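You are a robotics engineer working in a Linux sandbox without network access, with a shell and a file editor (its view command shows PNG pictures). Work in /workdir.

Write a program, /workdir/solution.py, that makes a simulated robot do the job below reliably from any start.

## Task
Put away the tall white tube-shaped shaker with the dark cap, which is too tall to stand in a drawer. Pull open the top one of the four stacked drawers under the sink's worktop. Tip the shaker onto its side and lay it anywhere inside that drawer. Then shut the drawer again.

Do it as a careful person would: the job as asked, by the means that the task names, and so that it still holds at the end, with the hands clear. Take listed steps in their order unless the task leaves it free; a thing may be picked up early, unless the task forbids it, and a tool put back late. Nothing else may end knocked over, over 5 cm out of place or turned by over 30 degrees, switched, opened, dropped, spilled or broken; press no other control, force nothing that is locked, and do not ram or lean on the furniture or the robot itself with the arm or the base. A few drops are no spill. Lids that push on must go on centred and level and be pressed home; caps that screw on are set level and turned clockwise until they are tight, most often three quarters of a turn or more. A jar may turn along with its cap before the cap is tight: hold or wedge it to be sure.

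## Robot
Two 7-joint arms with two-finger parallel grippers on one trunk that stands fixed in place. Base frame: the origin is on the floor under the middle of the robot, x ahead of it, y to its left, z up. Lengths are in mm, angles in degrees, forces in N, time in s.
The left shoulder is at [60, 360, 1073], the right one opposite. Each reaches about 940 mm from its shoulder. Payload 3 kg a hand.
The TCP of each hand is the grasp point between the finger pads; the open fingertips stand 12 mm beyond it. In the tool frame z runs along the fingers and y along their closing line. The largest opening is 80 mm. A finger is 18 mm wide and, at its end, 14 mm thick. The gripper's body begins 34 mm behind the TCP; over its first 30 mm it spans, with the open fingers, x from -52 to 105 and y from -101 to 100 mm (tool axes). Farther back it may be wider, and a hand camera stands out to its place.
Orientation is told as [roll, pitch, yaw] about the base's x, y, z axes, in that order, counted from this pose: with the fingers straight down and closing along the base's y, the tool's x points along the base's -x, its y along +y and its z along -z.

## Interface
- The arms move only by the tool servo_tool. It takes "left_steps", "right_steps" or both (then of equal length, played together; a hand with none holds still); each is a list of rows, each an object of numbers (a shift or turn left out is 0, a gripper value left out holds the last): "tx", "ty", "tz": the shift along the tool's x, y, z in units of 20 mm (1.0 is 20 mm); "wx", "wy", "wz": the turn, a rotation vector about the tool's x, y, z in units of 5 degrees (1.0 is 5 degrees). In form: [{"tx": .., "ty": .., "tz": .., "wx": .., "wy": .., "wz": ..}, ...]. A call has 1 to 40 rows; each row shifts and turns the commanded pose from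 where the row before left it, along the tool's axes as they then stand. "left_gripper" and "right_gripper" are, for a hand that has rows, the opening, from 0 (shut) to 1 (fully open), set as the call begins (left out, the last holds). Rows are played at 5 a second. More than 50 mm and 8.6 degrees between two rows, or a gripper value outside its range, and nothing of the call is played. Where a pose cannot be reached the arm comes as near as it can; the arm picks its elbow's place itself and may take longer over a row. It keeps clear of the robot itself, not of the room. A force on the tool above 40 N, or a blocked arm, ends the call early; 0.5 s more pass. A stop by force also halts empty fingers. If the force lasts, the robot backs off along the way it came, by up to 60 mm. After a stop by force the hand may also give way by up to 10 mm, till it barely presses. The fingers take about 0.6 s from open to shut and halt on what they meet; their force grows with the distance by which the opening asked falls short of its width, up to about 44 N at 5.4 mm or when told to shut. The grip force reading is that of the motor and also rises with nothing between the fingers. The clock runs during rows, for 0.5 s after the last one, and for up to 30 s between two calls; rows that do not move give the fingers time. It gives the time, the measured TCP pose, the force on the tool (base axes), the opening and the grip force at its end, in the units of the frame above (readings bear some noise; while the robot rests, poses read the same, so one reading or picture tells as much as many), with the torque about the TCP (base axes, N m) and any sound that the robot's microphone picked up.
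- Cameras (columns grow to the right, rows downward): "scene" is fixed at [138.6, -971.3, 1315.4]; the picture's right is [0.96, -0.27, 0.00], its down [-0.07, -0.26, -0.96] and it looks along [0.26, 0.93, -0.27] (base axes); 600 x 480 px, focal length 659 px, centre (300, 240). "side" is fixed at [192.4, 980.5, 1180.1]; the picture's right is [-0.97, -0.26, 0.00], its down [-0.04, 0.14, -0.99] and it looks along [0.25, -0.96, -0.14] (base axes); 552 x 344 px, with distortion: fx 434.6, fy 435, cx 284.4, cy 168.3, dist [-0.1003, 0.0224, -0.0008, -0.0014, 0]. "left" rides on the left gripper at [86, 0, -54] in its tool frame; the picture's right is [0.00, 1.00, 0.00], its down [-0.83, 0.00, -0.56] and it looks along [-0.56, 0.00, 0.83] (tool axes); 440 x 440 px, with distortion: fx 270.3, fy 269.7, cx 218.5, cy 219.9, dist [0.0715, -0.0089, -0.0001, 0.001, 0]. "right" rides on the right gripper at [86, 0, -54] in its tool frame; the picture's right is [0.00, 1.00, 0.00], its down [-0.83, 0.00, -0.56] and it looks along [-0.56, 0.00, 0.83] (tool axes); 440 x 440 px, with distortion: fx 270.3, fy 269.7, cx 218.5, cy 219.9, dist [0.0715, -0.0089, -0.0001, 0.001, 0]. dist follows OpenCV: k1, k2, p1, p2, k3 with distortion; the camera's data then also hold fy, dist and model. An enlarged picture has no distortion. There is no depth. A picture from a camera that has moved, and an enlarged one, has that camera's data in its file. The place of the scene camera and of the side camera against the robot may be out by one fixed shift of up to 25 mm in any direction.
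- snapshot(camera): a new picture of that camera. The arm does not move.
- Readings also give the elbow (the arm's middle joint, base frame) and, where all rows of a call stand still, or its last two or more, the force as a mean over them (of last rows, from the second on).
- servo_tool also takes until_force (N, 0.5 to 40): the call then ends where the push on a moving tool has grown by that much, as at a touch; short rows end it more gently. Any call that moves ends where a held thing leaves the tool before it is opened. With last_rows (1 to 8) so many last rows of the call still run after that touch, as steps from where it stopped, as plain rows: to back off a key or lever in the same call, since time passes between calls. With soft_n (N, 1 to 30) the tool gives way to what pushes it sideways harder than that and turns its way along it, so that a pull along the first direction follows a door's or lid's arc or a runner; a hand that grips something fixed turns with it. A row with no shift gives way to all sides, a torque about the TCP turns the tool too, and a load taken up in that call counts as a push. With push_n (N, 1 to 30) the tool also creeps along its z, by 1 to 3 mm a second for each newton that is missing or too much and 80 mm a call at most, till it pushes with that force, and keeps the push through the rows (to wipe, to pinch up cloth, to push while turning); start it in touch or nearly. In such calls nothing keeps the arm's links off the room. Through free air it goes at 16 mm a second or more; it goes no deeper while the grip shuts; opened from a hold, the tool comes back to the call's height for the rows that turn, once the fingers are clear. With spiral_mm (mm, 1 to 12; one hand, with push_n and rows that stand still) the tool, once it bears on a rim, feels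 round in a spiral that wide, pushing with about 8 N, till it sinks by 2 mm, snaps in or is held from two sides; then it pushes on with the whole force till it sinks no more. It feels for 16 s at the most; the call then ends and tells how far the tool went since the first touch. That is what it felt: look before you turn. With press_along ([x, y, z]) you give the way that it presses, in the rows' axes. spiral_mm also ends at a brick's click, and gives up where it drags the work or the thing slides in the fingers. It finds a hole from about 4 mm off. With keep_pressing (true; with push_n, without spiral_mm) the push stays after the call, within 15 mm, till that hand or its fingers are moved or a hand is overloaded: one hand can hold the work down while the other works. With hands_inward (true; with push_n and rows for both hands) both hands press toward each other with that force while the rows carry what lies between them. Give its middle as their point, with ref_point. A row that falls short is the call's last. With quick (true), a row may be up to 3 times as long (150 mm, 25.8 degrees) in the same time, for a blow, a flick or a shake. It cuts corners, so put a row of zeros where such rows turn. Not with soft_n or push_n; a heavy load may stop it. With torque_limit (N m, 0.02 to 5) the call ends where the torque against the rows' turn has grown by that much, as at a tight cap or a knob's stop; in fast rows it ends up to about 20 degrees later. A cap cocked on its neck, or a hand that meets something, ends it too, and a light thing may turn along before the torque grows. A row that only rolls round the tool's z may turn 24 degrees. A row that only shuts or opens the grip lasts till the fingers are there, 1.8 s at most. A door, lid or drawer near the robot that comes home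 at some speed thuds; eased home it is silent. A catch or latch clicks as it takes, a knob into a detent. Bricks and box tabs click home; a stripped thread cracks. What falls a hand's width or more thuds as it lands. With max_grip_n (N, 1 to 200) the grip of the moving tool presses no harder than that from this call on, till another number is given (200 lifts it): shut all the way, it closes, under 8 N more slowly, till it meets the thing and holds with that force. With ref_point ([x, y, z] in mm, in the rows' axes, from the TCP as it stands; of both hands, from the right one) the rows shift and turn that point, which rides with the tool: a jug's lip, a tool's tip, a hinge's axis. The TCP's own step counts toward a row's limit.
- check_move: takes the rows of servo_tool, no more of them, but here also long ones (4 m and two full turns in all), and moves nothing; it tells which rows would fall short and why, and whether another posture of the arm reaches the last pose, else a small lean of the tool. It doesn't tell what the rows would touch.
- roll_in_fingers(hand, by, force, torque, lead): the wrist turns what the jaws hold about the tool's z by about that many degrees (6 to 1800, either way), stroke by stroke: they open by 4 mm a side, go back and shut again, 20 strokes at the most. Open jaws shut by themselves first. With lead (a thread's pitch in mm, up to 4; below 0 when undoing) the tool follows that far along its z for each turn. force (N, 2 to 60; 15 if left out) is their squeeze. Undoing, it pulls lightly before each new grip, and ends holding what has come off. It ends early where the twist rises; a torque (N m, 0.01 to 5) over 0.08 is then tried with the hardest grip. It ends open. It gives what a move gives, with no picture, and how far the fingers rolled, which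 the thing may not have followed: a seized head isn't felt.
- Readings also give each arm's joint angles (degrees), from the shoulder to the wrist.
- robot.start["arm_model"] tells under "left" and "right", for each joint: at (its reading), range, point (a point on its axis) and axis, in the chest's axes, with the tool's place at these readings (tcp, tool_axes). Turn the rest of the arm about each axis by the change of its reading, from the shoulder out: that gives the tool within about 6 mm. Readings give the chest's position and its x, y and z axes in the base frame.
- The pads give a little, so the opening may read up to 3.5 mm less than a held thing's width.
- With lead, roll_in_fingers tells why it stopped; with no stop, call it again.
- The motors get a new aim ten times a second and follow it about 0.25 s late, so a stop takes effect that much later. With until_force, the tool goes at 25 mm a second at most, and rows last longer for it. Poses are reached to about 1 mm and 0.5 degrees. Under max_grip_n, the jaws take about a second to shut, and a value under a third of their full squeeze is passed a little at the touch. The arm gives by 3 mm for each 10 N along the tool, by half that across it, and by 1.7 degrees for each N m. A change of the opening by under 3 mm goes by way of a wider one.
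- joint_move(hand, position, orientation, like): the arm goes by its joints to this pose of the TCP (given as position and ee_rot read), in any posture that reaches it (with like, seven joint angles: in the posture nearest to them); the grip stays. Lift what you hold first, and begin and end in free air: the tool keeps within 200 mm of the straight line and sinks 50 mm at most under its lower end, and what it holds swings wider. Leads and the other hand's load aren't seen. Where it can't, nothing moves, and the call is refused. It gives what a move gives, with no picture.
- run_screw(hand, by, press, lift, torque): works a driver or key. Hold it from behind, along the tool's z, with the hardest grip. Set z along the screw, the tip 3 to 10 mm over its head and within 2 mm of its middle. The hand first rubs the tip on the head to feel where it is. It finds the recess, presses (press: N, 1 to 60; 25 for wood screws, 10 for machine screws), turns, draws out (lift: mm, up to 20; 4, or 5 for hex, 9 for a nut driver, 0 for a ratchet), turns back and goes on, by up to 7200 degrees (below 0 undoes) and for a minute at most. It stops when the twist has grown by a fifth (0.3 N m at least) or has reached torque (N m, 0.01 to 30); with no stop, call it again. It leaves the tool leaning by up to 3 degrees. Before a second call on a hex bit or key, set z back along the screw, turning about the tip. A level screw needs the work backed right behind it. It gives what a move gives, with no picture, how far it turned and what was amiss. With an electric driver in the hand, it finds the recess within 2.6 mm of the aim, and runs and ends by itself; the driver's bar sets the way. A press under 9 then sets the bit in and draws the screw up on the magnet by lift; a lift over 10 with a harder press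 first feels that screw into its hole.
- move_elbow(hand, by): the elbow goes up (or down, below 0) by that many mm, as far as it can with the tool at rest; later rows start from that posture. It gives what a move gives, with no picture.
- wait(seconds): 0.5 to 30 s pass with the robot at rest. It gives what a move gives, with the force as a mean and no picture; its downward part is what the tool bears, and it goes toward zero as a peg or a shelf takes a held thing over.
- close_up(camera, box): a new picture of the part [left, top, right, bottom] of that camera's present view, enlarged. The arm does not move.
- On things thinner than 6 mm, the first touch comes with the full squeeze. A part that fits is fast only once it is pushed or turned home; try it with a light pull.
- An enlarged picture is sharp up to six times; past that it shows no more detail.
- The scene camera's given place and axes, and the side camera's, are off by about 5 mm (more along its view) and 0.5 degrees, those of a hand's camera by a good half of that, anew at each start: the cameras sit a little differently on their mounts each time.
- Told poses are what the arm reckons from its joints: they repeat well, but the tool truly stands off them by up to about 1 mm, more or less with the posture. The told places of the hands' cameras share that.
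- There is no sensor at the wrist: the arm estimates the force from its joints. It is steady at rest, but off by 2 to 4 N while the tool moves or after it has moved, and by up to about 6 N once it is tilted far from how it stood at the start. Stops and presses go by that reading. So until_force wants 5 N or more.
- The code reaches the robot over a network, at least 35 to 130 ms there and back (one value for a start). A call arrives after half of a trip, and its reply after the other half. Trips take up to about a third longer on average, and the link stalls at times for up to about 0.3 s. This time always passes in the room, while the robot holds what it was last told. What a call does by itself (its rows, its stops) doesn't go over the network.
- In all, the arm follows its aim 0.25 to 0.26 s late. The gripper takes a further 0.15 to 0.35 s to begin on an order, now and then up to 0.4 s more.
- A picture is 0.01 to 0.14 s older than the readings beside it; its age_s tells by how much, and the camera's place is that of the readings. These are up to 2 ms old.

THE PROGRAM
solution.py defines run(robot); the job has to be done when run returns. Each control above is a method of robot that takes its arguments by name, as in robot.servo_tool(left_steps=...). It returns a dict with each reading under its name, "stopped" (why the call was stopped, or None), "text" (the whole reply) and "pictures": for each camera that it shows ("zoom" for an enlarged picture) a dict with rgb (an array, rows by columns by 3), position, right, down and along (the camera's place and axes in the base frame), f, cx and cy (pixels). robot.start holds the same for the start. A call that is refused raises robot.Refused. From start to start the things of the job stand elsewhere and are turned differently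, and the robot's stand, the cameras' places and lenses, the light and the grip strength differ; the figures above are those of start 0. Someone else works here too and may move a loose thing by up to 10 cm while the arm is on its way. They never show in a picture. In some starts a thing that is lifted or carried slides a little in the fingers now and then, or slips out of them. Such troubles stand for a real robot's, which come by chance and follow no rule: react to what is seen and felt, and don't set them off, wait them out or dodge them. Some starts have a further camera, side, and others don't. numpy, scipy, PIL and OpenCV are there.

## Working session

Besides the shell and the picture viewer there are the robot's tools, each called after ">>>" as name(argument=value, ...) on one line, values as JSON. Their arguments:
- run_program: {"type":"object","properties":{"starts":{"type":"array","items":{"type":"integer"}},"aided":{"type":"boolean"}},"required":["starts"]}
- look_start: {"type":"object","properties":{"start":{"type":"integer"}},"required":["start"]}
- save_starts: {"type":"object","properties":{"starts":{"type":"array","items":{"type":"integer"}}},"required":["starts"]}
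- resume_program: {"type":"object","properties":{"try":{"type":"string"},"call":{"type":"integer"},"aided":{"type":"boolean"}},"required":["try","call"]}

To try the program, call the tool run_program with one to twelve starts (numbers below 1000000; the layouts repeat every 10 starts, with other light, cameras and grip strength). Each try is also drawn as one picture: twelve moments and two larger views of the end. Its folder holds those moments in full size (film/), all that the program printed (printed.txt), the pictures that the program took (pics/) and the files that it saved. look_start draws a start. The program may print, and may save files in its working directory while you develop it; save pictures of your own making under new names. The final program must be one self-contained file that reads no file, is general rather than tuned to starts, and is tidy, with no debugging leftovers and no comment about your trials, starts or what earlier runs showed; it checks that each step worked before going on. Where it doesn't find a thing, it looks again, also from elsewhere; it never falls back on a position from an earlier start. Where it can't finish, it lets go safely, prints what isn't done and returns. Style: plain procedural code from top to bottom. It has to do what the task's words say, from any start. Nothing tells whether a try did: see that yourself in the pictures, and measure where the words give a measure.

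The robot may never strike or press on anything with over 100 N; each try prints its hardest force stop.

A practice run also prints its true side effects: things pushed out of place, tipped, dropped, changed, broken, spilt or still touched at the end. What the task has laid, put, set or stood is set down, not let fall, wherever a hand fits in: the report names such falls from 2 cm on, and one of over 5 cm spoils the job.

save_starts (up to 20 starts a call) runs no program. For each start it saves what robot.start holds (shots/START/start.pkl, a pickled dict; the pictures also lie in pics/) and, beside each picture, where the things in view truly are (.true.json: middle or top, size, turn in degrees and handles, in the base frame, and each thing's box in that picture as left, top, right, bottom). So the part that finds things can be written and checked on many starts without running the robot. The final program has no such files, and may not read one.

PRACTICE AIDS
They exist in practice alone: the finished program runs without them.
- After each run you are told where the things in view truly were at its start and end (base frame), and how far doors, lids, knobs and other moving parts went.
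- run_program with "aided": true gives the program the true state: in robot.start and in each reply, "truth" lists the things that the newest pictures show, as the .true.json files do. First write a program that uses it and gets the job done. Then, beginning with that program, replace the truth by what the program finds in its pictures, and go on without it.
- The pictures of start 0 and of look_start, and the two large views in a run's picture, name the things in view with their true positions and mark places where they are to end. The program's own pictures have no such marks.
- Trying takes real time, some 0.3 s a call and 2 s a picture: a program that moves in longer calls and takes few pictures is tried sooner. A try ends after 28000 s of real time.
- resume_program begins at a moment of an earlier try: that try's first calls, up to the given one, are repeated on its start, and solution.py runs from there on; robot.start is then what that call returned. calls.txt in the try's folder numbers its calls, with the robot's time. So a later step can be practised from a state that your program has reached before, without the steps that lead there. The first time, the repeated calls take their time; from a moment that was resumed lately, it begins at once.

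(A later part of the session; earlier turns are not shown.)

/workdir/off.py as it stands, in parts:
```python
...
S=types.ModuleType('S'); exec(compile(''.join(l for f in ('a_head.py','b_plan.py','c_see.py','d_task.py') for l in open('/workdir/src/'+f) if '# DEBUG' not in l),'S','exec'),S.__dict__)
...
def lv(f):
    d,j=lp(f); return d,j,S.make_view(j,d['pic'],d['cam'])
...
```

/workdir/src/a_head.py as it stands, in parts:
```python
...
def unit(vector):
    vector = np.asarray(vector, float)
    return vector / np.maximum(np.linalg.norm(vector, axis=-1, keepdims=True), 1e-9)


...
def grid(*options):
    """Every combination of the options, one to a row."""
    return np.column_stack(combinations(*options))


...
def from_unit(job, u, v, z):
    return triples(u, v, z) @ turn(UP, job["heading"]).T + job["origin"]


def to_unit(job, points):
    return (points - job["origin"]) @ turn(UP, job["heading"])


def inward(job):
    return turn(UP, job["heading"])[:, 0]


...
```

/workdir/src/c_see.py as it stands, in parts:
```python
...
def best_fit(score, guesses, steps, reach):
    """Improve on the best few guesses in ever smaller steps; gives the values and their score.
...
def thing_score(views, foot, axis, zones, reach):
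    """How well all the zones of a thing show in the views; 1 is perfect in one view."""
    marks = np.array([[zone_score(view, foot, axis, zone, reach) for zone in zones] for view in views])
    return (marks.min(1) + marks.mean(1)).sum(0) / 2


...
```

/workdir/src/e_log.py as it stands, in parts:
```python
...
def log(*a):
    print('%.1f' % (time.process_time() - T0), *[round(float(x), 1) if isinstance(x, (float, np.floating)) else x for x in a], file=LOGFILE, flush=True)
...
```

```bash
cd /workdir && cat src/d_task.py
```

```text
# -------------------------------------------------------------- the drawer

def widest_opening(job):
    """How far the drawer can come out without meeting the robot's stand."""
    out, v = np.meshgrid(np.arange(0, WIDE_OPEN + 1), np.linspace(-1, 1, 61) * FACE_HALF_WIDTH)
    front = from_unit(job, FACE - out, v, STAND_TOP)
    ahead = np.hypot(np.maximum(front[..., 0] - STAND_FRONT, 0),
                     np.maximum(np.abs(front[..., 1]) - STAND_HALF_WIDTH, 0))
    return float(out[0][np.minimum.accumulate(ahead.min(0)) > 6].max(initial=0))


def plan_slide(job, goal):
    """Plans to take the knob and slide the drawer until it stands that far out."""
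    roll, lean = combinations(range(0, 360, 30), range(-50, 71, 10))
    level = turn(UP, job["heading"]) @ turn([0, 1, 0], -90) @ TOOL_DOWN
    rotation = level @ turn(UP, roll) @ turn([0, 1, 0], lean)
    openings = [job["opening"], *np.linspace(job["opening"], goal, 8), goal]
    places = from_unit(job, -np.array(openings), 0, KNOB_HEIGHT) + np.zeros((len(roll), 1, 3))
    places[:, [0, -1]] -= KNOB_STANDOFF * rotation[:, None, :, 2]
    return [plan for hand in HANDS for plan in
            make_plans(job, hand, places, rotation, hand_balls(), np.abs(lean) / 6, openings=openings)]


def take_knob(job, hand):
    """Shut the fingers on the knob, from just before it."""
    planned, rotation = job["opening"], tool_pose(job, hand)[1]
    set_fingers(job, hand, 60)
    knob = find_knob(job, hand) + 2 * inward(job)
    if abs(job["opening"] - planned) > 30:
        raise Trouble("the drawer is not as far out as was thought")
    stopped = (glide(job, hand, [(knob - 35 * rotation[:, 2], rotation)])
               or glide(job, hand, [(knob, rotation)], until_force=12))
    if stopped and np.linalg.norm(tool_pose(job, hand)[0] - knob) > 5:
        raise Trouble("the hand met something before it was at the knob")
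    grip(job, hand, KNOB_WIDTH, soft_n=6, max_grip_n=24)


def slide_by_knob(job, hand, goal):
    """Slide the drawer to the goal, feeling for a stop at the end; tells whether it met one."""
    shut_place = tool_pose(job, hand)[0] + job["opening"] * inward(job)
    near_goal = np.clip(job["opening"], goal - 25, goal + 25)
    for opening, options in ((near_goal, {"step": 12, "soft_n": 8}), (goal or -12, {"step": 3, "until_force": 18})):
        stopped = shift_tool(job, hand, (job["opening"] - opening) * inward(job), **options)
        job["opening"] = (shut_place - tool_pose(job, hand)[0]) @ inward(job)
        if not is_gripping(job, hand, KNOB_WIDTH):
            raise Trouble("the knob slipped out of the fingers")
        if stopped:
            return True
    return False


def slide_drawer(job, goal):
    """Slide the drawer to the goal, or half way if one posture can't do more; tells whether it met a stop."""
    plans = plan_slide(job, goal)
    if abs(goal - job["opening"]) > 170 and min([plan[0] for plan in plans], default=np.inf) > 45:
        goal = (goal + job["opening"]) / 2
        plans = plan_slide(job, goal)
    hand = job["hand"] = start_best_plan(job, plans, hand_balls(80), "the knob")[0]
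    try:
        take_knob(job, hand)
        stopped = slide_by_knob(job, hand, goal)
    finally:
        let_go(job, hand, 60, KNOB_STANDOFF)
    find_knob(job, hand)
    set_fingers(job, hand, 80)
    stand_back(job, hand)
    return stopped


def open_drawer(job):
    goal = widest_opening(job)
    for _ in range(4):
        slide_drawer(job, goal)
        if job["opening"] > goal - 12:
            return
    raise Trouble(f"the drawer is only {job['opening']:.0f} mm out")


def shut_drawer(job):
    job["shaker"] = None  # it rides in the drawer, out of the arms' way
    for _ in range(4):
        if slide_drawer(job, 0) and job["opening"] < 5:
            return
    raise Trouble(f"the drawer is still {job['opening']:.0f} mm out")


# -------------------------------------------------------------- the shaker

def go_before_shaker(job):
    """Bring the hand that can best take the shaker across its body up before it; gives the pose to grip in."""
    foot, axis = job["shaker"]
    carried = hand_balls(80)
    for leans in ((0, 6, 12), (-45, -30, -15, 20, 30, 45)):
        around, side, lean, height = combinations(range(0, 360, 10), (-1, 1), leans, (75, 90, 105, 120))
        ahead, along = turn(axis, around) @ across(axis)[0], side[:, None] * axis
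        rotation = np.stack([along, np.cross(ahead, along), ahead], -1) @ turn([0, 1, 0], -lean * side)
        position = foot + height[:, None] * axis - 2 * ahead
        places = position[:, None] - rotation[:, None, :, 2] * np.array([110, 70, 35, 0, 0])[:, None]
        places[:, -1] += LIFT * UP
        bias = (np.abs(height - 85) + np.abs(lean)) / 3
        plans = [plan for hand in HANDS for plan in make_plans(job, hand, places, rotation, carried, bias, ["shaker"])]
        if plans:
            break
    job["hand"], row = start_best_plan(job, plans, carried, "the shaker")
    log('grasp', job["hand"], around[row], side[row], lean[row], height[row], rotation[row][:, 2])  # DEBUG
    return position[row], rotation[row]


def reach_for_shaker(job):
    """Bring the open fingers round the shaker, looking on the way; False if it or the jar has been moved."""
    position, rotation = go_before_shaker(job)
    hand, shaker, jar = job["hand"], job["shaker"], job["jar"]
    for back in (50, 0):
        view = look(job, hand)
        find_shaker_again(job, [view])
        find_jar(job, [view, look(job, other(hand))])
        log_shaker(job)  # DEBUG
        if displacement(shaker, job["shaker"]) > 14 or (jar is not None and np.linalg.norm(job["jar"] - jar) > 20):
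            let_go(job, hand, back=60 - back)
            return False
        place = position + middle_of(job["shaker"]) - middle_of(shaker) - back * rotation[:, 2]
        if glide(job, hand, [(place, rotation)], step=12):
            raise Trouble("the hand met something on its way to the shaker")
    return True


def pick_up(job):
    if not any(reach_for_shaker(job) for _ in range(4)):
        raise Trouble("the shaker does not keep its place")
    hand, (foot, axis) = job["hand"], job["shaker"]
    grip(job, hand, 2 * RADIUS, max_grip_n=200)
    position, rotation = tool_pose(job, hand)
    job["held"] = (foot - position) @ rotation * [1, 0, 1], unit(axis @ rotation * [1, 0, 1])
    job["shaker"], job["taken from"] = None, (foot, axis, rotation)
    if shift_tool(job, hand, LIFT * UP, step=8) or not is_gripping(job, hand, 2 * RADIUS):
        raise Trouble("the shaker did not come up with the hand")


def held_balls(job):
    return np.vstack([hand_balls(finger_gap(job, job["hand"])), shaker_balls(*job["held"])])


def way_down(job, carried, rotation, heights):
    """For each of the tool's turns, the u at each height that keeps it clearest of the drawer."""
    options = np.arange(FACE_BACK + 50 - job["opening"], FRONT_EDGE - 30, 2.0)
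    if not len(options):
        raise Trouble("the drawer is not far enough out")
    solids = [block(job, (FRONT_EDGE, BACK_EDGE), (-900, 900), (WORKTOP_UNDERSIDE, WORKTOP))]
    for back, top in ((FACE_BACK, FACE_TOP), (BOX_FRONT, BOX_RIM)):
        solids.append(block(job, np.array([FACE, back]) - job["opening"], (-900, 900), (700, top)))
    room = np.array([distance_to_solids(solids, place_balls(carried, from_unit(job, options, 0, z), rotation[:, None]),
                                        carried[:, 3]) for z in heights])
    shortfall = np.maximum(30 - room, 0) ** 3
    sidestep = np.abs(options[:, None] - options)
    sidestep = np.where(sidestep > 8, np.inf, 10 * sidestep)
    total, came_from = shortfall[0], []
    for level in shortfall[1:]:
        totals = total[:, None, :] + sidestep
        came_from.append(totals.argmin(2))
        total = totals.min(2) + level
    chosen = [total.argmin(1)]
    for earlier in came_from[::-1]:
        chosen.append(earlier[np.arange(len(rotation)), chosen[-1]])
    return options[np.array(chosen[::-1]).T]


def plan_laying(job):
    """Plans to lower the held shaker level into the drawer, and the places and turn of each way down."""
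    (foot, axis), carried = job["held"], held_balls(job)
    level = TOOL_DOWN @ turn([0, 1, 0], np.degrees(np.arctan(axis[2] / axis[0])))
    rest = BOX_FLOOR + RADIUS - (level @ foot)[2]
    heights = rest + np.array([175, 150, 130, 115, 100, 90, 80, 70, 60, 50, 40, 20, 0])
    rotation = turn(UP, np.arange(0, 360, 10)) @ level
    u = way_down(job, carried, rotation, heights)
    number, v = combinations(range(len(rotation)), range(-150, 151, 50))
    places, rotation = from_unit(job, u[number.astype(int)], v[:, None], heights), rotation[number.astype(int)]
    return make_plans(job, job["hand"], places, rotation, carried, np.abs(v) / 40, ["drawer floor"]), places, rotation


def lower_and_release(job, places, rotation):
    """Lower the shaker along the places, open the fingers only if it rests at the last, and come back up."""
    hand, (foot, axis) = job["hand"], job["held"]
    way = [(place, rotation) for place in places]
    touched = glide(job, hand, way + [(places[-1] - 15 * UP, rotation)], until_force=8)
    position, rotation = tool_pose(job, hand)
    held = is_gripping(job, hand, 2 * RADIUS)
    rests = held and touched and position[2] < places[-1][2] + 18
    log('lowered', position - places[-1], to_unit(job, position), touched, held)  # DEBUG
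    if rests or not held:
        set_fingers(job, hand, 80)
        job["shaker"] = (position + rotation @ foot, rotation @ axis) if rests else None
        job["held"] = None
    glide(job, hand, [pose for pose in way[::-1] if pose[0][2] > position[2]])
    if not rests:
        raise Trouble("the shaker did not come to rest at the right height" if held else "the shaker slipped out")


def put_back(job):
    """Set the held shaker down where it was taken from."""
    (foot, axis), (home_foot, home_axis, rotation) = job["held"], job["taken from"]
    tilt = np.cross(rotation @ axis, home_axis)
    rotation = turn(tilt, np.degrees(np.arcsin(np.linalg.norm(tilt)))) @ rotation
    places = home_foot - rotation @ foot + np.array([LIFT, 10, 0])[:, None] * UP
    plans = make_plans(job, job["hand"], places[None, :2], rotation[None], held_balls(job), np.zeros(1))
    start_best_plan(job, plans, held_balls(job), "where the shaker was", middle_of(job["held"]))
    lower_and_release(job, places, rotation)


def lay_in_drawer(job):
    """Tip the held shaker onto its side over the drawer and set it down inside."""
    find_held_shaker(job)
    for _ in range(3):
        planned = job["held"]
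        plans, places, rotation = plan_laying(job)
        if not plans:
            put_back(job)
            raise Trouble("the shaker does not go into the drawer as it was held")
        row = start_best_plan(job, plans, held_balls(job), "the drawer", middle_of(planned))[1]
        find_held_shaker(job)
        if displacement(planned, job["held"]) < 7:
            break
    lower_and_release(job, places[row], rotation[row])


def lies_in_drawer(job):
    return job["shaker"] is not None and job["shaker"][1][2] < 0.7 and job["shaker"][0][2] < BOX_RIM


def put_shaker_away(job):
    if job["held"] is None:
        survey(job)
        if job["laid"] and lies_in_drawer(job):
            return
        pick_up(job)
    lay_in_drawer(job)
    job["laid"] = True
    find_shaker_again(job, [look(job, hand) for hand in HANDS])
    stand_back(job, job["hand"])


# ----------------------------------------------------------------- the job

def recover(job):
    """After a trouble, let things come to rest, and take the hand out of the way unless it holds the shaker."""
    order(job, "wait", seconds=3)
    if job["hand"] and not (job["held"] and is_gripping(job, job["hand"], 2 * RADIUS)):
        job["held"] = None
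        let_go(job, job["hand"])
        stand_back(job, job["hand"])
        job["hand"] = None


def give_up(job):
    """Leave the hands empty and clear."""
    if job["held"]:
        put_back(job)
        recover(job)


def keep_trying(job, step, after_trouble=False):
    """Try a step until it works; tells whether it did."""
    for attempt in range(TRIES):
        try:
            if attempt or after_trouble:
                recover(job)
            step(job)
            return True
        except Trouble as trouble:
            print(f"Trouble: {trouble}.")
            log('TROUBLE', trouble)  # DEBUG
    return False


def run(robot):
    job = {"robot": robot, "reading": robot.start, "random": np.random.default_rng(0),
           "arms": {hand: read_arm(robot.start, hand) for hand in HANDS},
           "camera shifts": {hand: [] for hand in HANDS},
           "origin": None, "heading": 0.0, "opening": 0.0, "shaker": None, "jar": None,
           "hand": None, "held": None, "taken from": None, "laid": False}
    steps = (("find the sink unit", find_unit), ("find the shaker", survey), ("open the drawer", open_drawer),
             ("lay the shaker in the drawer", put_shaker_away), ("shut the drawer", shut_drawer))
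    for number, (_, step) in enumerate(steps):
        if not keep_trying(job, step):
            keep_trying(job, give_up, after_trouble=True)
            print("Not done:", ", ".join(name for name, _ in steps[number:]) + ".")
            return
    print("The shaker lies in the top drawer, and the drawer is shut.")
```

```bash
cd /workdir && cat h3.py && cat h1.py && cat mkheld.py && cat off.py && cat rep.sh && cat fake.py
```

```text
import h1
from h1 import *
import h2
def region(view,cols=('dark',),step=10,sym=False):
    H,W=view['dark'].shape
    px=S.grid(np.arange(step/2,W,step),np.arange(step/2,H,step))
    px=px[S.sample(view['depth'],px[None])[0]>70]
    rays=S.unit(np.c_[px,np.ones(len(px))]@np.linalg.inv(view['matrix']).T).astype(np.float32)
    val=np.stack([S.sample(cv2.blur(view[c],(5,5)),px[None])[0]*k for c,k in cols],1); val-=val.mean(0); val/=np.sqrt((val**2).sum())
    def f(ft,ax,r):
        o=(view['eye']-ft).astype(np.float32); ax=ax.astype(np.float32)
        oa=(o*ax).sum(1)[:,None]; da=ax@rays.T
        a=1-da**2+1e-9; b=o@rays.T-oa*da; c=(o*o).sum(1)[:,None]-oa**2-26.5**2
        disc=b*b-a*c; root=np.sqrt(np.maximum(disc,0)); h1_=oa+da*(-b-root)/a; h2_=oa+da*(-b+root)/a
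        hit=(disc>0)&(b<0)&(np.minimum(h1_,h2_)<175)
        k=np.where(hit,np.digitize(h1_,EDGES)+1,0)+8*np.arange(len(ft))[:,None]
        n=np.bincount(k.ravel(),minlength=8*len(ft))
        return sum((np.bincount(k.ravel(),np.tile(v,len(ft)),8*len(ft))**2/(n+3)).reshape(-1,8).sum(1) for v in val.T)
    return f
EDGES=[85,109,122,150,175]
def variant(cols,wr,wo,wx,bias=0.):
    def make(views):
        f=region(views[0],cols); g=h2.variant(wo,wx,bias)(views)
        return lambda ft,ax,r: wr*f(ft,ax,r)+g(ft,ax,r)
    return make
Z=(0,0,0,0)
if __name__=='__main__':
    for a in sys.argv[1:]:
        print(a); evaluate(variant(*eval(a)),show=0.02)
from off import *
D=pickle.load(open('v/held.pkl','rb'))
def places(c):
    T=S.turn([0,1,0],c[:,2]); return np.einsum('nij,nj->ni',T,S.triples(-c[:,0],0,c[:,1])),T[:,:,0]
def par(t):
    pitch=-np.degrees(np.arctan2(t[1][2],t[1][0])); f=t[0]@S.turn([0,1,0],pitch); return np.array([-f[0],f[2],pitch])
G=S.grid(range(50,161,4),range(-9,22,3),range(-48,49,4))
def evaluate(make,show=0.12,sel=None):
    M=[];E=[]
    for d in D[sel or slice(None)]:
        views=[S.make_view(j,p,c) for p,c,j in copy.deepcopy(d['raw'])]; P,R=d['pose']; t=par(d['truth'])
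        f=make(views)
        def sc(c,r):
            ft,ax=places(c); return f(P+ft@R.T,ax@R.T,r)
        near=(np.abs(G-t)<=[7,5,7]).all(1); far=(np.abs(G-t)>[18,99,18]).any(1)
        a,ma=S.best_fit(sc,G[near],(3,3,3),3); b,mb=S.best_fit(sc,G[far],(3,3,3),3)
        if (np.abs(b-t)<[10,99,10]).all(): mb=ma-0.3
        M.append(ma-mb); E.append(a-t)
        if ma-mb<show: print(d['name'],t,'true',a-t,'%.2f'%ma,'false',b-t,'%.2f'%mb)
    M=np.array(M);E=np.array(E); print('n',len(M),'neg',(M<0).sum(),'margin pct',np.percentile(M*100,[0,5,20,50]),'err mean',E.mean(0),'sd',E.std(0),'max',abs(E).max(0))
if __name__=='__main__':
    def base(views):
        return lambda ft,ax,r: sum(w*S.zone_score(v,ft,ax,z,r) for v,p in zip(views,((.3,.7),(.2,.2))) for z,w in zip(S.SHAKER_ZONES,p))
    evaluate(base)
from held import *
D=[]
C=cases('runs/01[0-9]_*')
for r in sorted(glob.glob('runs/00[567]_*')):
    hand=sorted(glob.glob(r+'/*near*'))[0].split('_')[-1][:-4]
    ls=sorted(glob.glob(r+'/*log_'+hand+'*')); lo=sorted(glob.glob(r+'/*log_'+S.other(hand)+'*'))
    for k in (0,1):
        d,j=lp(max(ls[k],lo[k])); T=d['truth']; p,R=S.tool_pose(j,hand)
        c,t=[np.array(T[n]['centre']) for n in ('garlic powder shaker','garlic shaker cap')]; a=S.unit(t-c)
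        C.append((ls[k],lo[k],((c-84*a-p)@R,a@R)))
last=None
for own,oth,t in C:
    if last is not None and os.path.dirname(own)==last[0] and S.displacement(t,last[1])<5 and np.abs(S.tool_pose(lp(own)[1],lp(own)[0]['cam'])[1]-last[2]).max()<0.2: continue
    vs=[]
    for f in (own,oth):
        d,j=lp(f); cal='v/cal_'+os.path.basename(os.path.dirname(f))+'.npy'
        if os.path.exists(cal): j['camera shifts']={h:[x,x] for h,x in zip(S.HANDS,np.load(cal))}
        vs.append((d['pic'],d['cam'],j))
    pose=S.tool_pose(j,vs[0][1]); last=(os.path.dirname(own),t,pose[1])
    D.append(dict(name=own[5:-4],raw=vs,pose=pose,truth=t))
pickle.dump(D,open('v/held.pkl','wb')); print(len(D))
import types,pickle,glob,numpy as np,cv2,time,warnings,sys,os,copy
np.set_printoptions(precision=1,suppress=True,linewidth=200)
S=types.ModuleType('S'); exec(compile(''.join(l for f in ('a_head.py','b_plan.py','c_see.py','d_task.py') for l in open('/workdir/src/'+f) if '# DEBUG' not in l),'S','exec'),S.__dict__)
def true_unit(T):
    d=T['top sink unit drawer']; a=np.array(d['axis']); o=np.array(d['handles'][0])-a*d.get('now',0)
    return np.array([o[0],o[1],np.degrees(np.arctan2(-a[1],-a[0]))])
def lp(f):
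    d=pickle.load(open(f,'rb')); job=dict(d['job']); job['reading']=d['reading']; job.setdefault('camera shifts',{h:[] for h in S.HANDS}); return d,job
def lv(f):
    d,j=lp(f); return d,j,S.make_view(j,d['pic'],d['cam'])
def draw(pic,view,lines,k=2):
    K=np.array([[pic['f'],0,pic['cx']],[0,pic.get('fy',pic['f']),pic['cy']],[0,0,1]])
    im=cv2.undistort(pic['rgb'],K,np.array(pic.get('dist',np.zeros(5)),float))[:,:,::-1].copy()
    im[view['depth']<250]=im[view['depth']<250]//2+np.array([60,0,0],np.uint8)
    im=cv2.resize(im,None,fx=k,fy=k,interpolation=cv2.INTER_CUBIC)
    for l in lines:
        p=(l.reshape(-1,3)-view['eye'])@view['matrix'].T
        if (p[:,2]>1).all(): cv2.polylines(im,[(((p[:,:2]/p[:,2:])+.5)*k*16-8).astype(np.int32)],False,(0,0,255),1,cv2.LINE_AA,4)
    return im
#!/bin/bash
# rep.sh run-prefix : the telling lines of the logs
for d in /workdir/runs/$1*; do echo "== $(basename $d)"; grep -E 'TROUBLE|unit [0-9]|HELDERR|NEARERR|knob seen|lowered|grasp|in hand|search yellow|true move must' $d/log.txt | cut -c1-${2:-110} | sed 's/  */ /g; s/stopped in row.*//' | cut -d' ' -f2- | tr '\n' ';' | sed 's/\[ *0\. 0\. 100\.\]//g; s/search yellow/S/g; s/True 910.0//g; s/knob seen/K/g; s/ 910\. *\]/]/g'; echo; done
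"""Kinematic stand-in: tests the planning with perfect perception."""
import sys,pickle,numpy as np,types,warnings,time
warnings.simplefilter('ignore')
from scipy.spatial.transform import Rotation
src=''.join(open('src/'+f).read() for f in ('a_head.py','b_plan.py','c_fake.py','d_task.py'))
S=types.ModuleType('S'); exec(compile(src,'S','exec'),S.__dict__)
class Fake:
    class Refused(Exception): pass
    def __init__(s,n,world):
        s.start=pickle.load(open(f'shots/{n}/start.pkl','rb')); s.w=world
        s.arms={h:S.read_arm(s.start,h) for h in S.HANDS}
        s.real={h:{**a,'low':np.array(s.start['arm_model'][h]['range'])[:,0]*1.,'high':np.array(s.start['arm_model'][h]['range'])[:,1]*1.} for h,a in s.arms.items()}
        s.q={h:np.array(s.start[h+'_joint angles']) for h in S.HANDS}; s.gap={h:80. for h in S.HANDS}; s.t=0; s.miss=0; s.travel=0
    def pose(s,h):
        p,R=S.forward(s.arms[h],s.q[h][None]); return p[0],R[0]
    def read(s,stopped=None):
        r={'stopped':stopped,'time':s.t,'text':''}
        for h in S.HANDS:
            p,R=s.pose(h); r[h+'_position']=p.tolist(); r[h+'_ee_rot']=Rotation.from_matrix(R@S.TOOL_DOWN).as_euler('xyz',degrees=True).tolist()
            r[h+'_joint angles']=s.q[h].tolist(); r[h+'_finger_gap']=s.gap[h]; r[h+'_ft_force']=[0,0,0]; r[h+'_moment']=[0,0,0]
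        return r
    def joint_move(s,hand,position,orientation,like):
        s.t+=1.4; s.travel+=np.abs(s.q[hand]-like).max(); s.q[hand]=np.array(like); return s.read()
    def wait(s,seconds): return s.read()
    def check_move(s,**k): return {'text':'all rows can be reached','stopped':None}
    def servo_tool(s,**k):
        h='left' if 'left_steps' in k else 'right'; p,R=s.pose(h)
        if h+'_gripper' in k:
            g=80*k[h+'_gripper']; s.gap[h]=g if g>0 else (34.2 if abs(p[2]-796)<5 else 51.)
        for row in k[h+'_steps']:
            pn=p+R@[20*row.get(a,0) for a in('tx','ty','tz')]; R=R@Rotation.from_rotvec([5*row.get(a,0) for a in('wx','wy','wz')],degrees=True).as_matrix()
            stop=False
            if 'until_force' in k:
                u=S.to_unit(s.w,pn)[0]
                if s.gap[h]==34.2 and u>2: pn=pn-(u-2)*S.inward(s.w); stop=True
                if s.gap[h]==51 and pn[2]<787.5: pn[2]=787.5; stop=True
            p=pn; q,m=S.solve(s.real[h],p,R,s.q[h][None],6); s.q[h]=q[0]; s.miss=max(s.miss,m[0]); s.t+=.2
            if stop: return s.read('the force on the tool changed by as much as was asked')
        return s.read()
def world(knob,yaw,sh,jar):
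    w={'origin':np.array([*knob,0.]),'heading':float(yaw)}
    w['shaker']=(S.from_unit(w,*sh,910),S.UP); w['jar']=None if jar is None else S.from_unit(w,*jar,910); return w
L=[((594,-29),0,(137,146),(206,-14)),((644,-178),0,(262,205),(306,-100)),((688,506),45,(54,-58),(190,-200)),((494,-129),0,(362,342),(394,-101)),((544,-179),0,(345,249),(365,-101)),
((688,506),45,(260,148),(200,-150)),((844,-129),0,(54,153),(250,-100)),((544,-178),0,(211,325),(206,92)),((541,-87),-45,(244,170),(206,40)),((694,-128),0,(204,301),(206,-65))]
def rnd(seed):
    r=np.random.default_rng(seed)
    while True:
        yaw=r.choice([0,0,0,45,-45,20,-20]); u=r.choice(np.arange(444,900,50)); v=r.choice(np.arange(-329,400,50))
        knob=S.turn(S.UP,float(yaw))[:2,:2]@[u,-v]
        sh=(r.uniform(50,400),r.uniform(-150,380)); jar=(r.uniform(150,420),r.uniform(-220,200))
        w=world(knob,yaw,sh,jar)
        d=lambda p:min(np.hypot(p[0]-60,p[1]-y) for y in(360,-360))
        corners=S.to_unit(w,np.array([[160,490,0],[160,-490,0.]]))
        if d(w['shaker'][0])<912 and d(knob)<830 and np.hypot(*np.subtract(sh,jar))>120 and S.widest_opening(w)>=250 and all((c[0]<-60 or c[1]<-380) for c in corners): return (tuple(knob.round()),yaw,tuple(np.round(sh)),tuple(np.round(jar)))
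if __name__=='__main__':
    verbose='-v' in sys.argv
    for n in [int(a) for a in sys.argv[1:] if a!='-v']:
        spec=L[n] if n<10 else rnd(n); f=Fake(n%20,world(*spec)); S.LOG.clear(); S.WORLD.update(f.w); S.WORLD['laid']=None; t=time.time(); err=''
        S.print=lambda *a:S.LOG.append(('PRINT',)+a)
        try: S.run(f)
        except S.Trouble as e: err='TROUBLE '+str(e)
        print(n,np.hstack(spec).astype(int),'cpu %.0f t %.0f miss %.1f'%(time.time()-t,f.t,f.miss),[(l[1].split()[-1],l[2],l[3][1][0],round(float(l[3][0])))+(() if l[5] else ('noroute',)) for l in S.LOG if l[0]=='plan' and 'view' not in l[1]],[l[1:] for l in S.LOG if l[0]=='PRINT'],err)
        if verbose:
            for l in S.LOG:
                if l[0]!='leg': print('    ',*l)
```

```bash
cd /workdir && grep -n -B2 -A2 'knob seen' runs/011_start34/log.txt | cut -c1-170; grep -h -B4 'refused' runs/011_*/log.txt | cut -c1-200; cat h2.py | head -30
```

```text
25-4.3 picture 9 left
26-4.4 pads left [-3.2 -0.6  7.3] 0.75
27:4.4 knob seen left -0.0 -2.7 0.7 0.66
28-4.4    24.6 servo_tool left {'left_steps': 2} [ 511.9 -175.1  800.9] gap 60.1 0.0 [-0.7, 0.6, 1.9] 
29-4.4    26.6 servo_tool left {'left_steps': 3, 'until_force': 12} [ 546.7 -178.6  796.3] gap 60.1 0.1 [-1.3, 0.2, 0.3] 
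--
35-4.5 picture 10 left
36-4.5 pads left [-2.9 -0.9  7.4] 0.79
37:4.6 knob seen left -149.2 -151.3 1.2 0.73
38-4.6    42.1 servo_tool left {'left_steps': 7, 'left_gripper': 1.0} [ 340.1 -175.1  803.4] gap 79.9 0.1 [0.4, 0.7, 0.1] 
39-5.0 plan a viewpoint 124 22.0 left 7 [ 66.  -76.5 -25.3 139.4 -39.8  78.4 -25.9] True
--
42-5.6 picture 11 left
43-5.6 pads left [-4.5  0.3  7.8] 0.69
44:5.7 knob seen left -149.2 -152.5 1.7 0.50
45-5.7    62.5 servo_tool left {'left_steps': 2} [ 370.7 -167.2  814.9] gap 60.1 0.1 [-0.2, 1.7, 0.5] 
46-5.7    64.5 servo_tool left {'left_steps': 3, 'until_force': 12} [ 396.9 -178.3  796.1] gap 60.1 0.0 [-0.8, 0.2, 0.2] 
--
52-5.7 picture 12 left
53-5.8 pads left [-4.6  0.4  8. ] 0.70
54:5.8 knob seen left -299.6 -279.7 -7.1 0.41
55-5.8    79.3 servo_tool left {'left_steps': 7, 'left_gripper': 1.0} [ 202.1 -159.   827.3] gap 79.9 0.1 [-0.6, -0.2, 0.6] 
56-6.5 plan a viewpoint 527 17.9 left 6 [ 47.  -60.6 -27.1 131.5 -11.7  76.  -23.7] True
--
59-7.2 picture 13 left
60-7.3 pads left [-4.3  0.1  7.8] 0.76
61:7.3 knob seen left -279.7 -302.9 2.0 0.47
62-7.3    99.5 servo_tool left {'left_steps': 1} [ 218.8 -166.5  815.4] gap 60.1 0.0 [0.8, -0.6, 1.1] 
63-7.3    102.2 servo_tool left {'left_steps': 3, 'until_force': 12} [ 244.8 -180.   796.3] gap 60.1 0.1 [0.1, 0.6, 1.5] 
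--
69-7.4 picture 14 left
70-7.4 pads left [-4.2  0.1  7.4] 0.72
71:7.5 knob seen left -302.7 -300.4 -8.6 0.39
72-7.5    114.1 servo_tool left {'left_steps': 7, 'left_gripper': 1.0} [ 204.9 -162.   826.5] gap 79.9 0.1 [-0.4, 0.5, 0.8] 
73-8.2 plan a viewpoint 556 17.6 left 7 [ 49.8 -70.1 -21.7 141.  -26.8  69.9 -37. ] True
--
135-18.7 picture 29 left
136-18.7 pads left [-3.1 -0.7  7.4] 0.71
137:18.8 knob seen left -302.7 -305.3 3.1 0.92
138-18.8    189.7 servo_tool left {'left_steps': 2} [ 221.3 -164.2  818.3] gap 59.7 0.0 [-0.2, 0.8, 0.6] 
139-18.8    191.6 servo_tool left {'left_steps': 3, 'until_force': 12} [ 244.  -176.9  796.2] gap 59.7 0.1 [-1.2, 0.4, 1.5] 
--
146-18.8 picture 30 left
147-18.9 pads left [-3.3 -0.5  8.2] 0.73
148:18.9 knob seen left -152.6 -151.0 2.3 0.91
149-18.9    206.6 servo_tool left {'left_steps': 7, 'left_gripper': 1.0} [ 360.7 -156.7  832.1] gap 79.9 0.1 [0.5, -0.9, 0.9] 
150-19.3 plan a viewpoint 217 21.4 left 8 [ 50.4 -81.9 -19.5 153.3 -40.6  61.6 -53.3] True
--
158-21.0 picture 31 left
159-21.0 pads left [-4.6  0.4  7.1] 0.63
160:21.1 knob seen left -152.6 -152.3 1.3 0.77
161-21.1    238.2 servo_tool left {'left_steps': 2} [ 361.3 -179.   801.9] gap 60.1 0.1 [-1.5, -0.4, 0.1] 
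162-21.1    240.2 servo_tool left {'left_steps': 3, 'until_force': 12} [ 395.4 -178.6  795.6] gap 60.1 0.1 [-1.4, -0.4, 0.7] 
--
169-21.1 picture 32 left
170-21.2 pads left [-4.1  0.3  7.8] 0.72
171:21.3 knob seen left -3.1 -3.2 1.4 0.66
172-21.3    255.8 servo_tool left {'left_steps': 7, 'left_gripper': 1.0} [ 490.6 -178.3  805.6] gap 79.9 0.1 [0.7, 0.7, 0.4] 
173-21.7 plan a viewpoint 537 17.2 left 7 [ 69.4 -78.  -25.7 139.1 -42.3  80.6 -23.8] True
6.7 pads left [-4.1 -0.4  4.6] 0.70
6.7 knob seen left -299.3 -300.7 -4.3 0.60
6.7    86.3 servo_tool left {'left_steps': 7, 'left_gripper': 1.0} [242.4 -24.2 814.5] gap 80.1 0.0 [1.8, 1.0, -2.5] 
7.0 plan a viewpoint 611 13.2 left 8 [ 72.2 -82.6 -21.9 148.3 -61.7  83.5 -29.7] True
7.0 TROUBLE joint_move was refused: it found no way there; nothing moved
--
21.1 pads right [-0.2  1.6 -0.1] 0.66
21.1 knob seen right -0.6 0.8 -3.6 0.75
21.1    254.2 servo_tool right {'right_steps': 7, 'right_gripper': 1.0} [543.  -29.5 806.4] gap 80.1 0.1 [-1.2, -2.6, 0.5] 
21.5 plan a viewpoint 104 20.1 right 4 [ 42.7 -77.4 -16.6 153.4 -37.6  57.6 -52.1] True
21.5 TROUBLE joint_move was refused: it found no way there; nothing moved
--
18.2 pads left [-0.7  2.6  1.7] 0.75
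18.2 knob seen left -0.3 -4.9 -1.3 0.71
18.3    210.8 servo_tool left {'left_steps': 7, 'left_gripper': 1.0} [ 590.7 -173.2  804.5] gap 80.0 0.1 [1.4, -1.6, -1.3] 
18.6 plan a viewpoint 186 23.4 left 8 [ 49.5 -80.  -19.1 153.2 -44.9  59.9 -45.8] True
18.6 TROUBLE joint_move was refused: it found no way there; nothing moved
--
18.9 pads left [-3.3 -0.5  8.2] 0.73
18.9 knob seen left -152.6 -151.0 2.3 0.91
18.9    206.6 servo_tool left {'left_steps': 7, 'left_gripper': 1.0} [ 360.7 -156.7  832.1] gap 79.9 0.1 [0.5, -0.9, 0.9] 
19.3 plan a viewpoint 217 21.4 left 8 [ 50.4 -81.9 -19.5 153.3 -40.6  61.6 -53.3] True
19.3 TROUBLE joint_move was refused: it found no way there; nothing moved
--
7.9 pads left [-6.3 -3.1  4.9] 0.78
7.9 knob seen left -298.4 -302.9 -1.9 0.74
8.0    58.2 servo_tool left {'left_steps': 7, 'left_gripper': 1.0} [ 342.3 -120.5  804.9] gap 80.0 0.1 [-0.2, 2.0, 0.3] 
8.2 plan a viewpoint 203 20.6 left 8 [ 52.3 -78.6 -19.4 152.1 -50.9  63.  -37.9] True
8.2 TROUBLE joint_move was refused: it found no way there; nothing moved
--
24.0 pads left [-6.1 -3.1  5.1] 0.73
24.1 knob seen left -0.5 -6.7 -0.4 0.73
24.1    203.9 servo_tool left {'left_steps': 7, 'left_gripper': 1.0} [ 641.8 -125.4  804.4] gap 80.0 0.1 [0.2, 4.0, 0.2] 
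24.5 plan a viewpoint 228 23.0 left 8 [ 41.3 -75.5 -16.1 153.3 -41.5  55.5 -44.8] True
24.5 TROUBLE joint_move was refused: it found no way there; nothing moved
24.5    215.5 wait right {'seconds': 3} [ 426.5 -369.9 1324. ] gap 80.0 0.1 [-0.8, -0.2, 2.1] 
24.5    217.5 servo_tool left {'left_steps': 7, 'left_gripper': 1.0} [ 460.8  227.5 1270.5] gap 80.0 0.1 [-0.2, 2.3, -1.1] 
24.5    219.1 servo_tool left {'left_steps': 5} [ 408.9  218.  1316. ] gap 80.0 0.1 [0.2, 1.2, -1.2] 
24.7 plan a viewpoint 909 4.3 left 8 [ 54.6 -79.3 -19.9 151.8 -52.7  64.8 -36.6] True
24.8 TROUBLE joint_move was refused: it found no way there; nothing moved
import h1
from h1 import *
h1.G=S.grid(range(50,161,4),range(-6,13,3),range(-48,49,4))
def con(view,lines,colour,reach):
    offsets=(lines-view["eye"]).astype(np.float32); projected=offsets@view["matrix"].T.astype(np.float32)
    ahead=np.maximum(projected[...,2:],1); pixels=np.where(ahead>1,projected[...,:2]/ahead,-1e4)
    middle,course=(pixels[:,1:]+pixels[:,:-1])/2,np.diff(pixels,axis=1)
    aside=S.unit(course[...,::-1]*[1,-1])*np.maximum(reach*view["focal"]/ahead[:,1:],1.2)
    distance=np.linalg.norm(offsets[:,1:]+offsets[:,:-1],axis=-1)/2; l,r=middle+aside,middle-aside
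    seen=(S.sample(view["depth"],l)>distance)&(S.sample(view["depth"],r)>distance)
    return (np.tanh(S.sample(view[colour],l)-S.sample(view[colour],r))*seen).mean(1),seen.mean(1)
def zs(v,ft,ax,zone,r,bias,ab=False):
    col,W,*sz=zone; t=0
    for w,l in zip(W,S.outline(v['eye'],ft,ax,*sz)):
        if w:
            c,s=con(v,l,col,r); t=t+w*((np.abs(c) if ab else c)-bias*s)
    return t
Y,C=S.SHAKER_ZONES
B1=("dark",(0,.5,0,.5,0),112,148,27); B2=("dark",(.2,.4,0,.4,0),0,80,27)
def variant(wo,wx,bias,rs=1):
    def make(views):
        def f(ft,ax,r):
            t=0
            for v,W,k in zip(views,(wo,wx),(rs,1)):
                for z,w,ab in zip((Y,C,B1,B2),W,(0,0,1,1)):
                    if w: t=t+w*zs(v,ft,ax,z,r*k,bias,ab)
            return t
        return f
    return make
if __name__=='__main__':
```

```bash
cd /workdir && cat pk.py; python3 pk.py v/k34.png 4 400 runs/011_start34/12_left.pkl runs/011_start34/13_left.pkl runs/011_start34/14_left.pkl runs/011_start34/29_left.pkl && echo ok
```

```text
import sys,pickle,cv2,numpy as np,glob
# pk.py out cols h pkl...
out,cols,h=sys.argv[1],int(sys.argv[2]),int(sys.argv[3]); ims=[]
for f in sys.argv[4:]:
    im=pickle.load(open(f,'rb'))['pic']['rgb'][:,:,::-1]; im=cv2.resize(im,(int(im.shape[1]*h/im.shape[0]),h),interpolation=cv2.INTER_AREA if im.shape[0]>h else cv2.INTER_CUBIC)
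    cv2.putText(im,f.replace('runs/','').replace('.pkl','').replace('_start','s'),(3,14),0,0.42,(0,255,0),1); ims.append(im)
rows=[np.hstack(ims[i:i+cols]) for i in range(0,len(ims),cols)]
w=max(r.shape[1] for r in rows)
cv2.imwrite(out,np.vstack([np.pad(r,((0,0),(0,w-r.shape[1]),(0,0))) for r in rows]))
ok
```

View /workdir/v/k34.png

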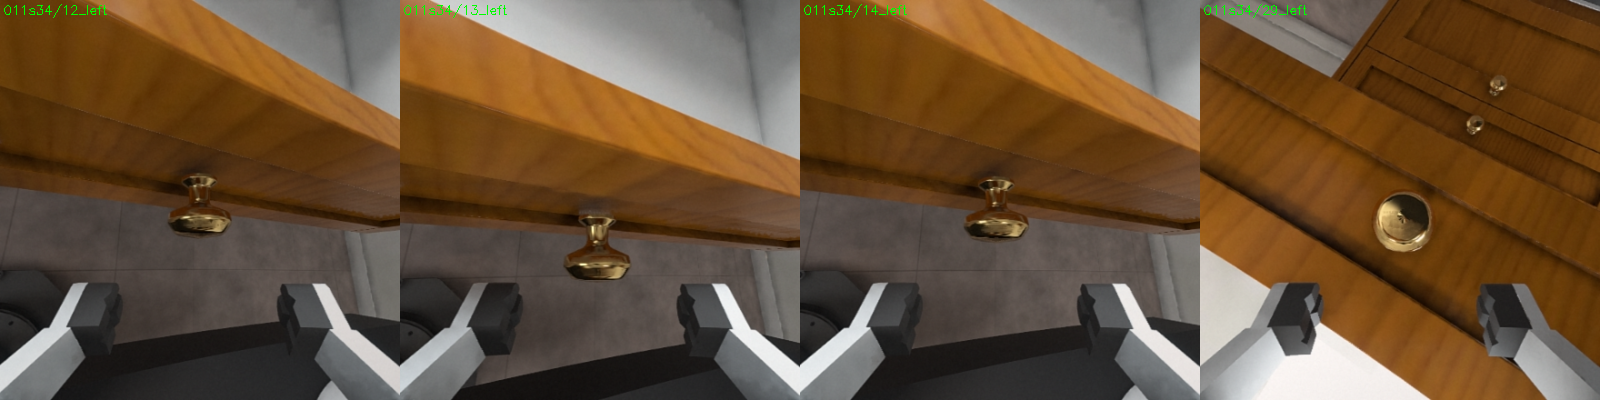

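```bash
cd /workdir && cat > k1.py <<'EOF'
from off import *
def cases():
    C=[]
    for r in sorted(glob.glob('runs/01[0-9]_*')):
        last=None
        for l in open(r+'/log.txt'):
            w=l.split()
            if len(w)>2 and w[1]=='picture': last=f'{r}/{int(w[2]):02d}_{w[3]}.pkl'
            if 'knob seen' in l:
                d,j,v=lv(last); T=d['truth']
                if 'top sink unit drawer' not in T: continue
                k=S.to_unit(j,np.array(T['top sink unit drawer']['handles'][0]))
                C.append((last[5:],j,{x:v[x] for x in ('eye','focal','matrix','depth','brass','dark','orange')},k))
    return C
if __name__=='__main__':
    C=cases(); print(len(C))
    for name,j,v,k in C:
        def score(rows,reach): return S.thing_score([v],S.from_unit(j,*rows.T,796),-S.inward(j),S.KNOB_ZONES,reach)
        G=S.grid(np.arange(k[0]-40,k[0]+41,4),range(-32,33,4)); near=(np.abs(G-k[:2])<=5).all(1); far=(np.abs(G-k[:2])>=12).any(1)
        a,ma=S.best_fit(score,G[near],(3,3),4); b,mb=S.best_fit(score,G[far],(3,3),4)
        ray=S.unit(S.from_unit(j,*k)-v['eye']); face=np.degrees(np.arccos(ray@S.inward(j)))
        if ma<0.6 or np.abs(a-k[:2]).max()>5: print(name,'angle %.0f'%face,'true',k,'exp %.0f'%-j['opening'],a-k[:2],'%.2f'%ma,'false',b-k[:2],'%.2f'%mb)
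EOF
python3 k1.py
```

```text
84
010_start20/12_right.pkl angle 58 true [-301.7    2.8  796. ] exp -299 [-3.1 -0.4] 0.56 false [30.4 16.9] 0.24
010_start28/29_left.pkl angle 1 true [-255.9    0.6  796. ] exp -254 [-5.2  0.2] 0.65 false [-14.6   1.7] 0.65
010_start28/30_left.pkl angle 6 true [-118.     0.8  796. ] exp -128 [-5.8 -0.3] 0.75 false [-8.6 -0.5] 0.73
011_start30/12_left.pkl angle 57 true [-298.6   -4.   796. ] exp -299 [-2.1 -0.4] 0.60 false [11.1 -0.3] 0.28
011_start30/14_right.pkl angle 59 true [-298.6   -4.   796. ] exp -299 [-1.5  0.6] 0.60 false [ 13.2 -11.2] 0.24
011_start31/29_right.pkl angle 39 true [ -1.6  -0.9 796. ] exp -0 [-1.8 -0. ] 0.56 false [-5.3  2.4] 0.34
011_start31/30_right.pkl angle 33 true [ -1.6  -0.9 796. ] exp -0 [-2.1 -0.2] 0.59 false [-4.6  1.2] 0.36
011_start33/11_left.pkl angle 89 true [-150.9   -1.5  796. ] exp -149 [-2.3  0.3] 0.52 false [12.2 11.2] 0.33
011_start33/12_left.pkl angle 88 true [-300.9   -1.6  796. ] exp -299 [-2.7  2.3] 0.59 false [ 9.9 21.8] 0.39
011_start33/27_left.pkl angle 89 true [-300.9   -1.6  796. ] exp -299 [-2.7 -2.4] 0.55 false [11.  21.8] 0.36
011_start33/28_left.pkl angle 90 true [-152.9   -1.5  796. ] exp -151 [-2.  0.] 0.55 false [ 12.4 -10.8] 0.40
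011_start34/11_left.pkl angle 80 true [-150.9    0.   796. ] exp -149 [-1.5  1.6] 0.50 false [  0.4 -16.7] 0.37
011_start34/12_left.pkl angle 80 true [-301.9    0.2  796. ] exp -300 [-0.9  1.9] 0.29 false [  1.  -16.2] 0.40
011_start34/13_left.pkl angle 89 true [-301.9    0.2  796. ] exp -280 [-0.9  1.8] 0.47 false [  9.6 -13.8] 0.41
011_start34/14_left.pkl angle 80 true [-300.9    0.2  796. ] exp -303 [-0.1  1.1] 0.37 false [ -0.1 -17.6] 0.39
011_start37/11_left.pkl angle 78 true [-149.8    1.1  796. ] exp -148 [-0.8 -2.8] 0.56 false [27.8  7.1] 0.29
011_start37/12_left.pkl angle 77 true [-301.8    1.   796. ] exp -300 [ 0.1 -1.8] 0.49 false [19.4 -4.6] 0.32
011_start37/29_left.pkl angle 79 true [-301.8    1.   796. ] exp -300 [-0.7 -1.1] 0.40 false [ 1.9 -9. ] 0.30
011_start37/30_left.pkl angle 79 true [-152.8    1.1  796. ] exp -151 [-1.   0.6] 0.46 false [ -0.3 -19.6] 0.32
```

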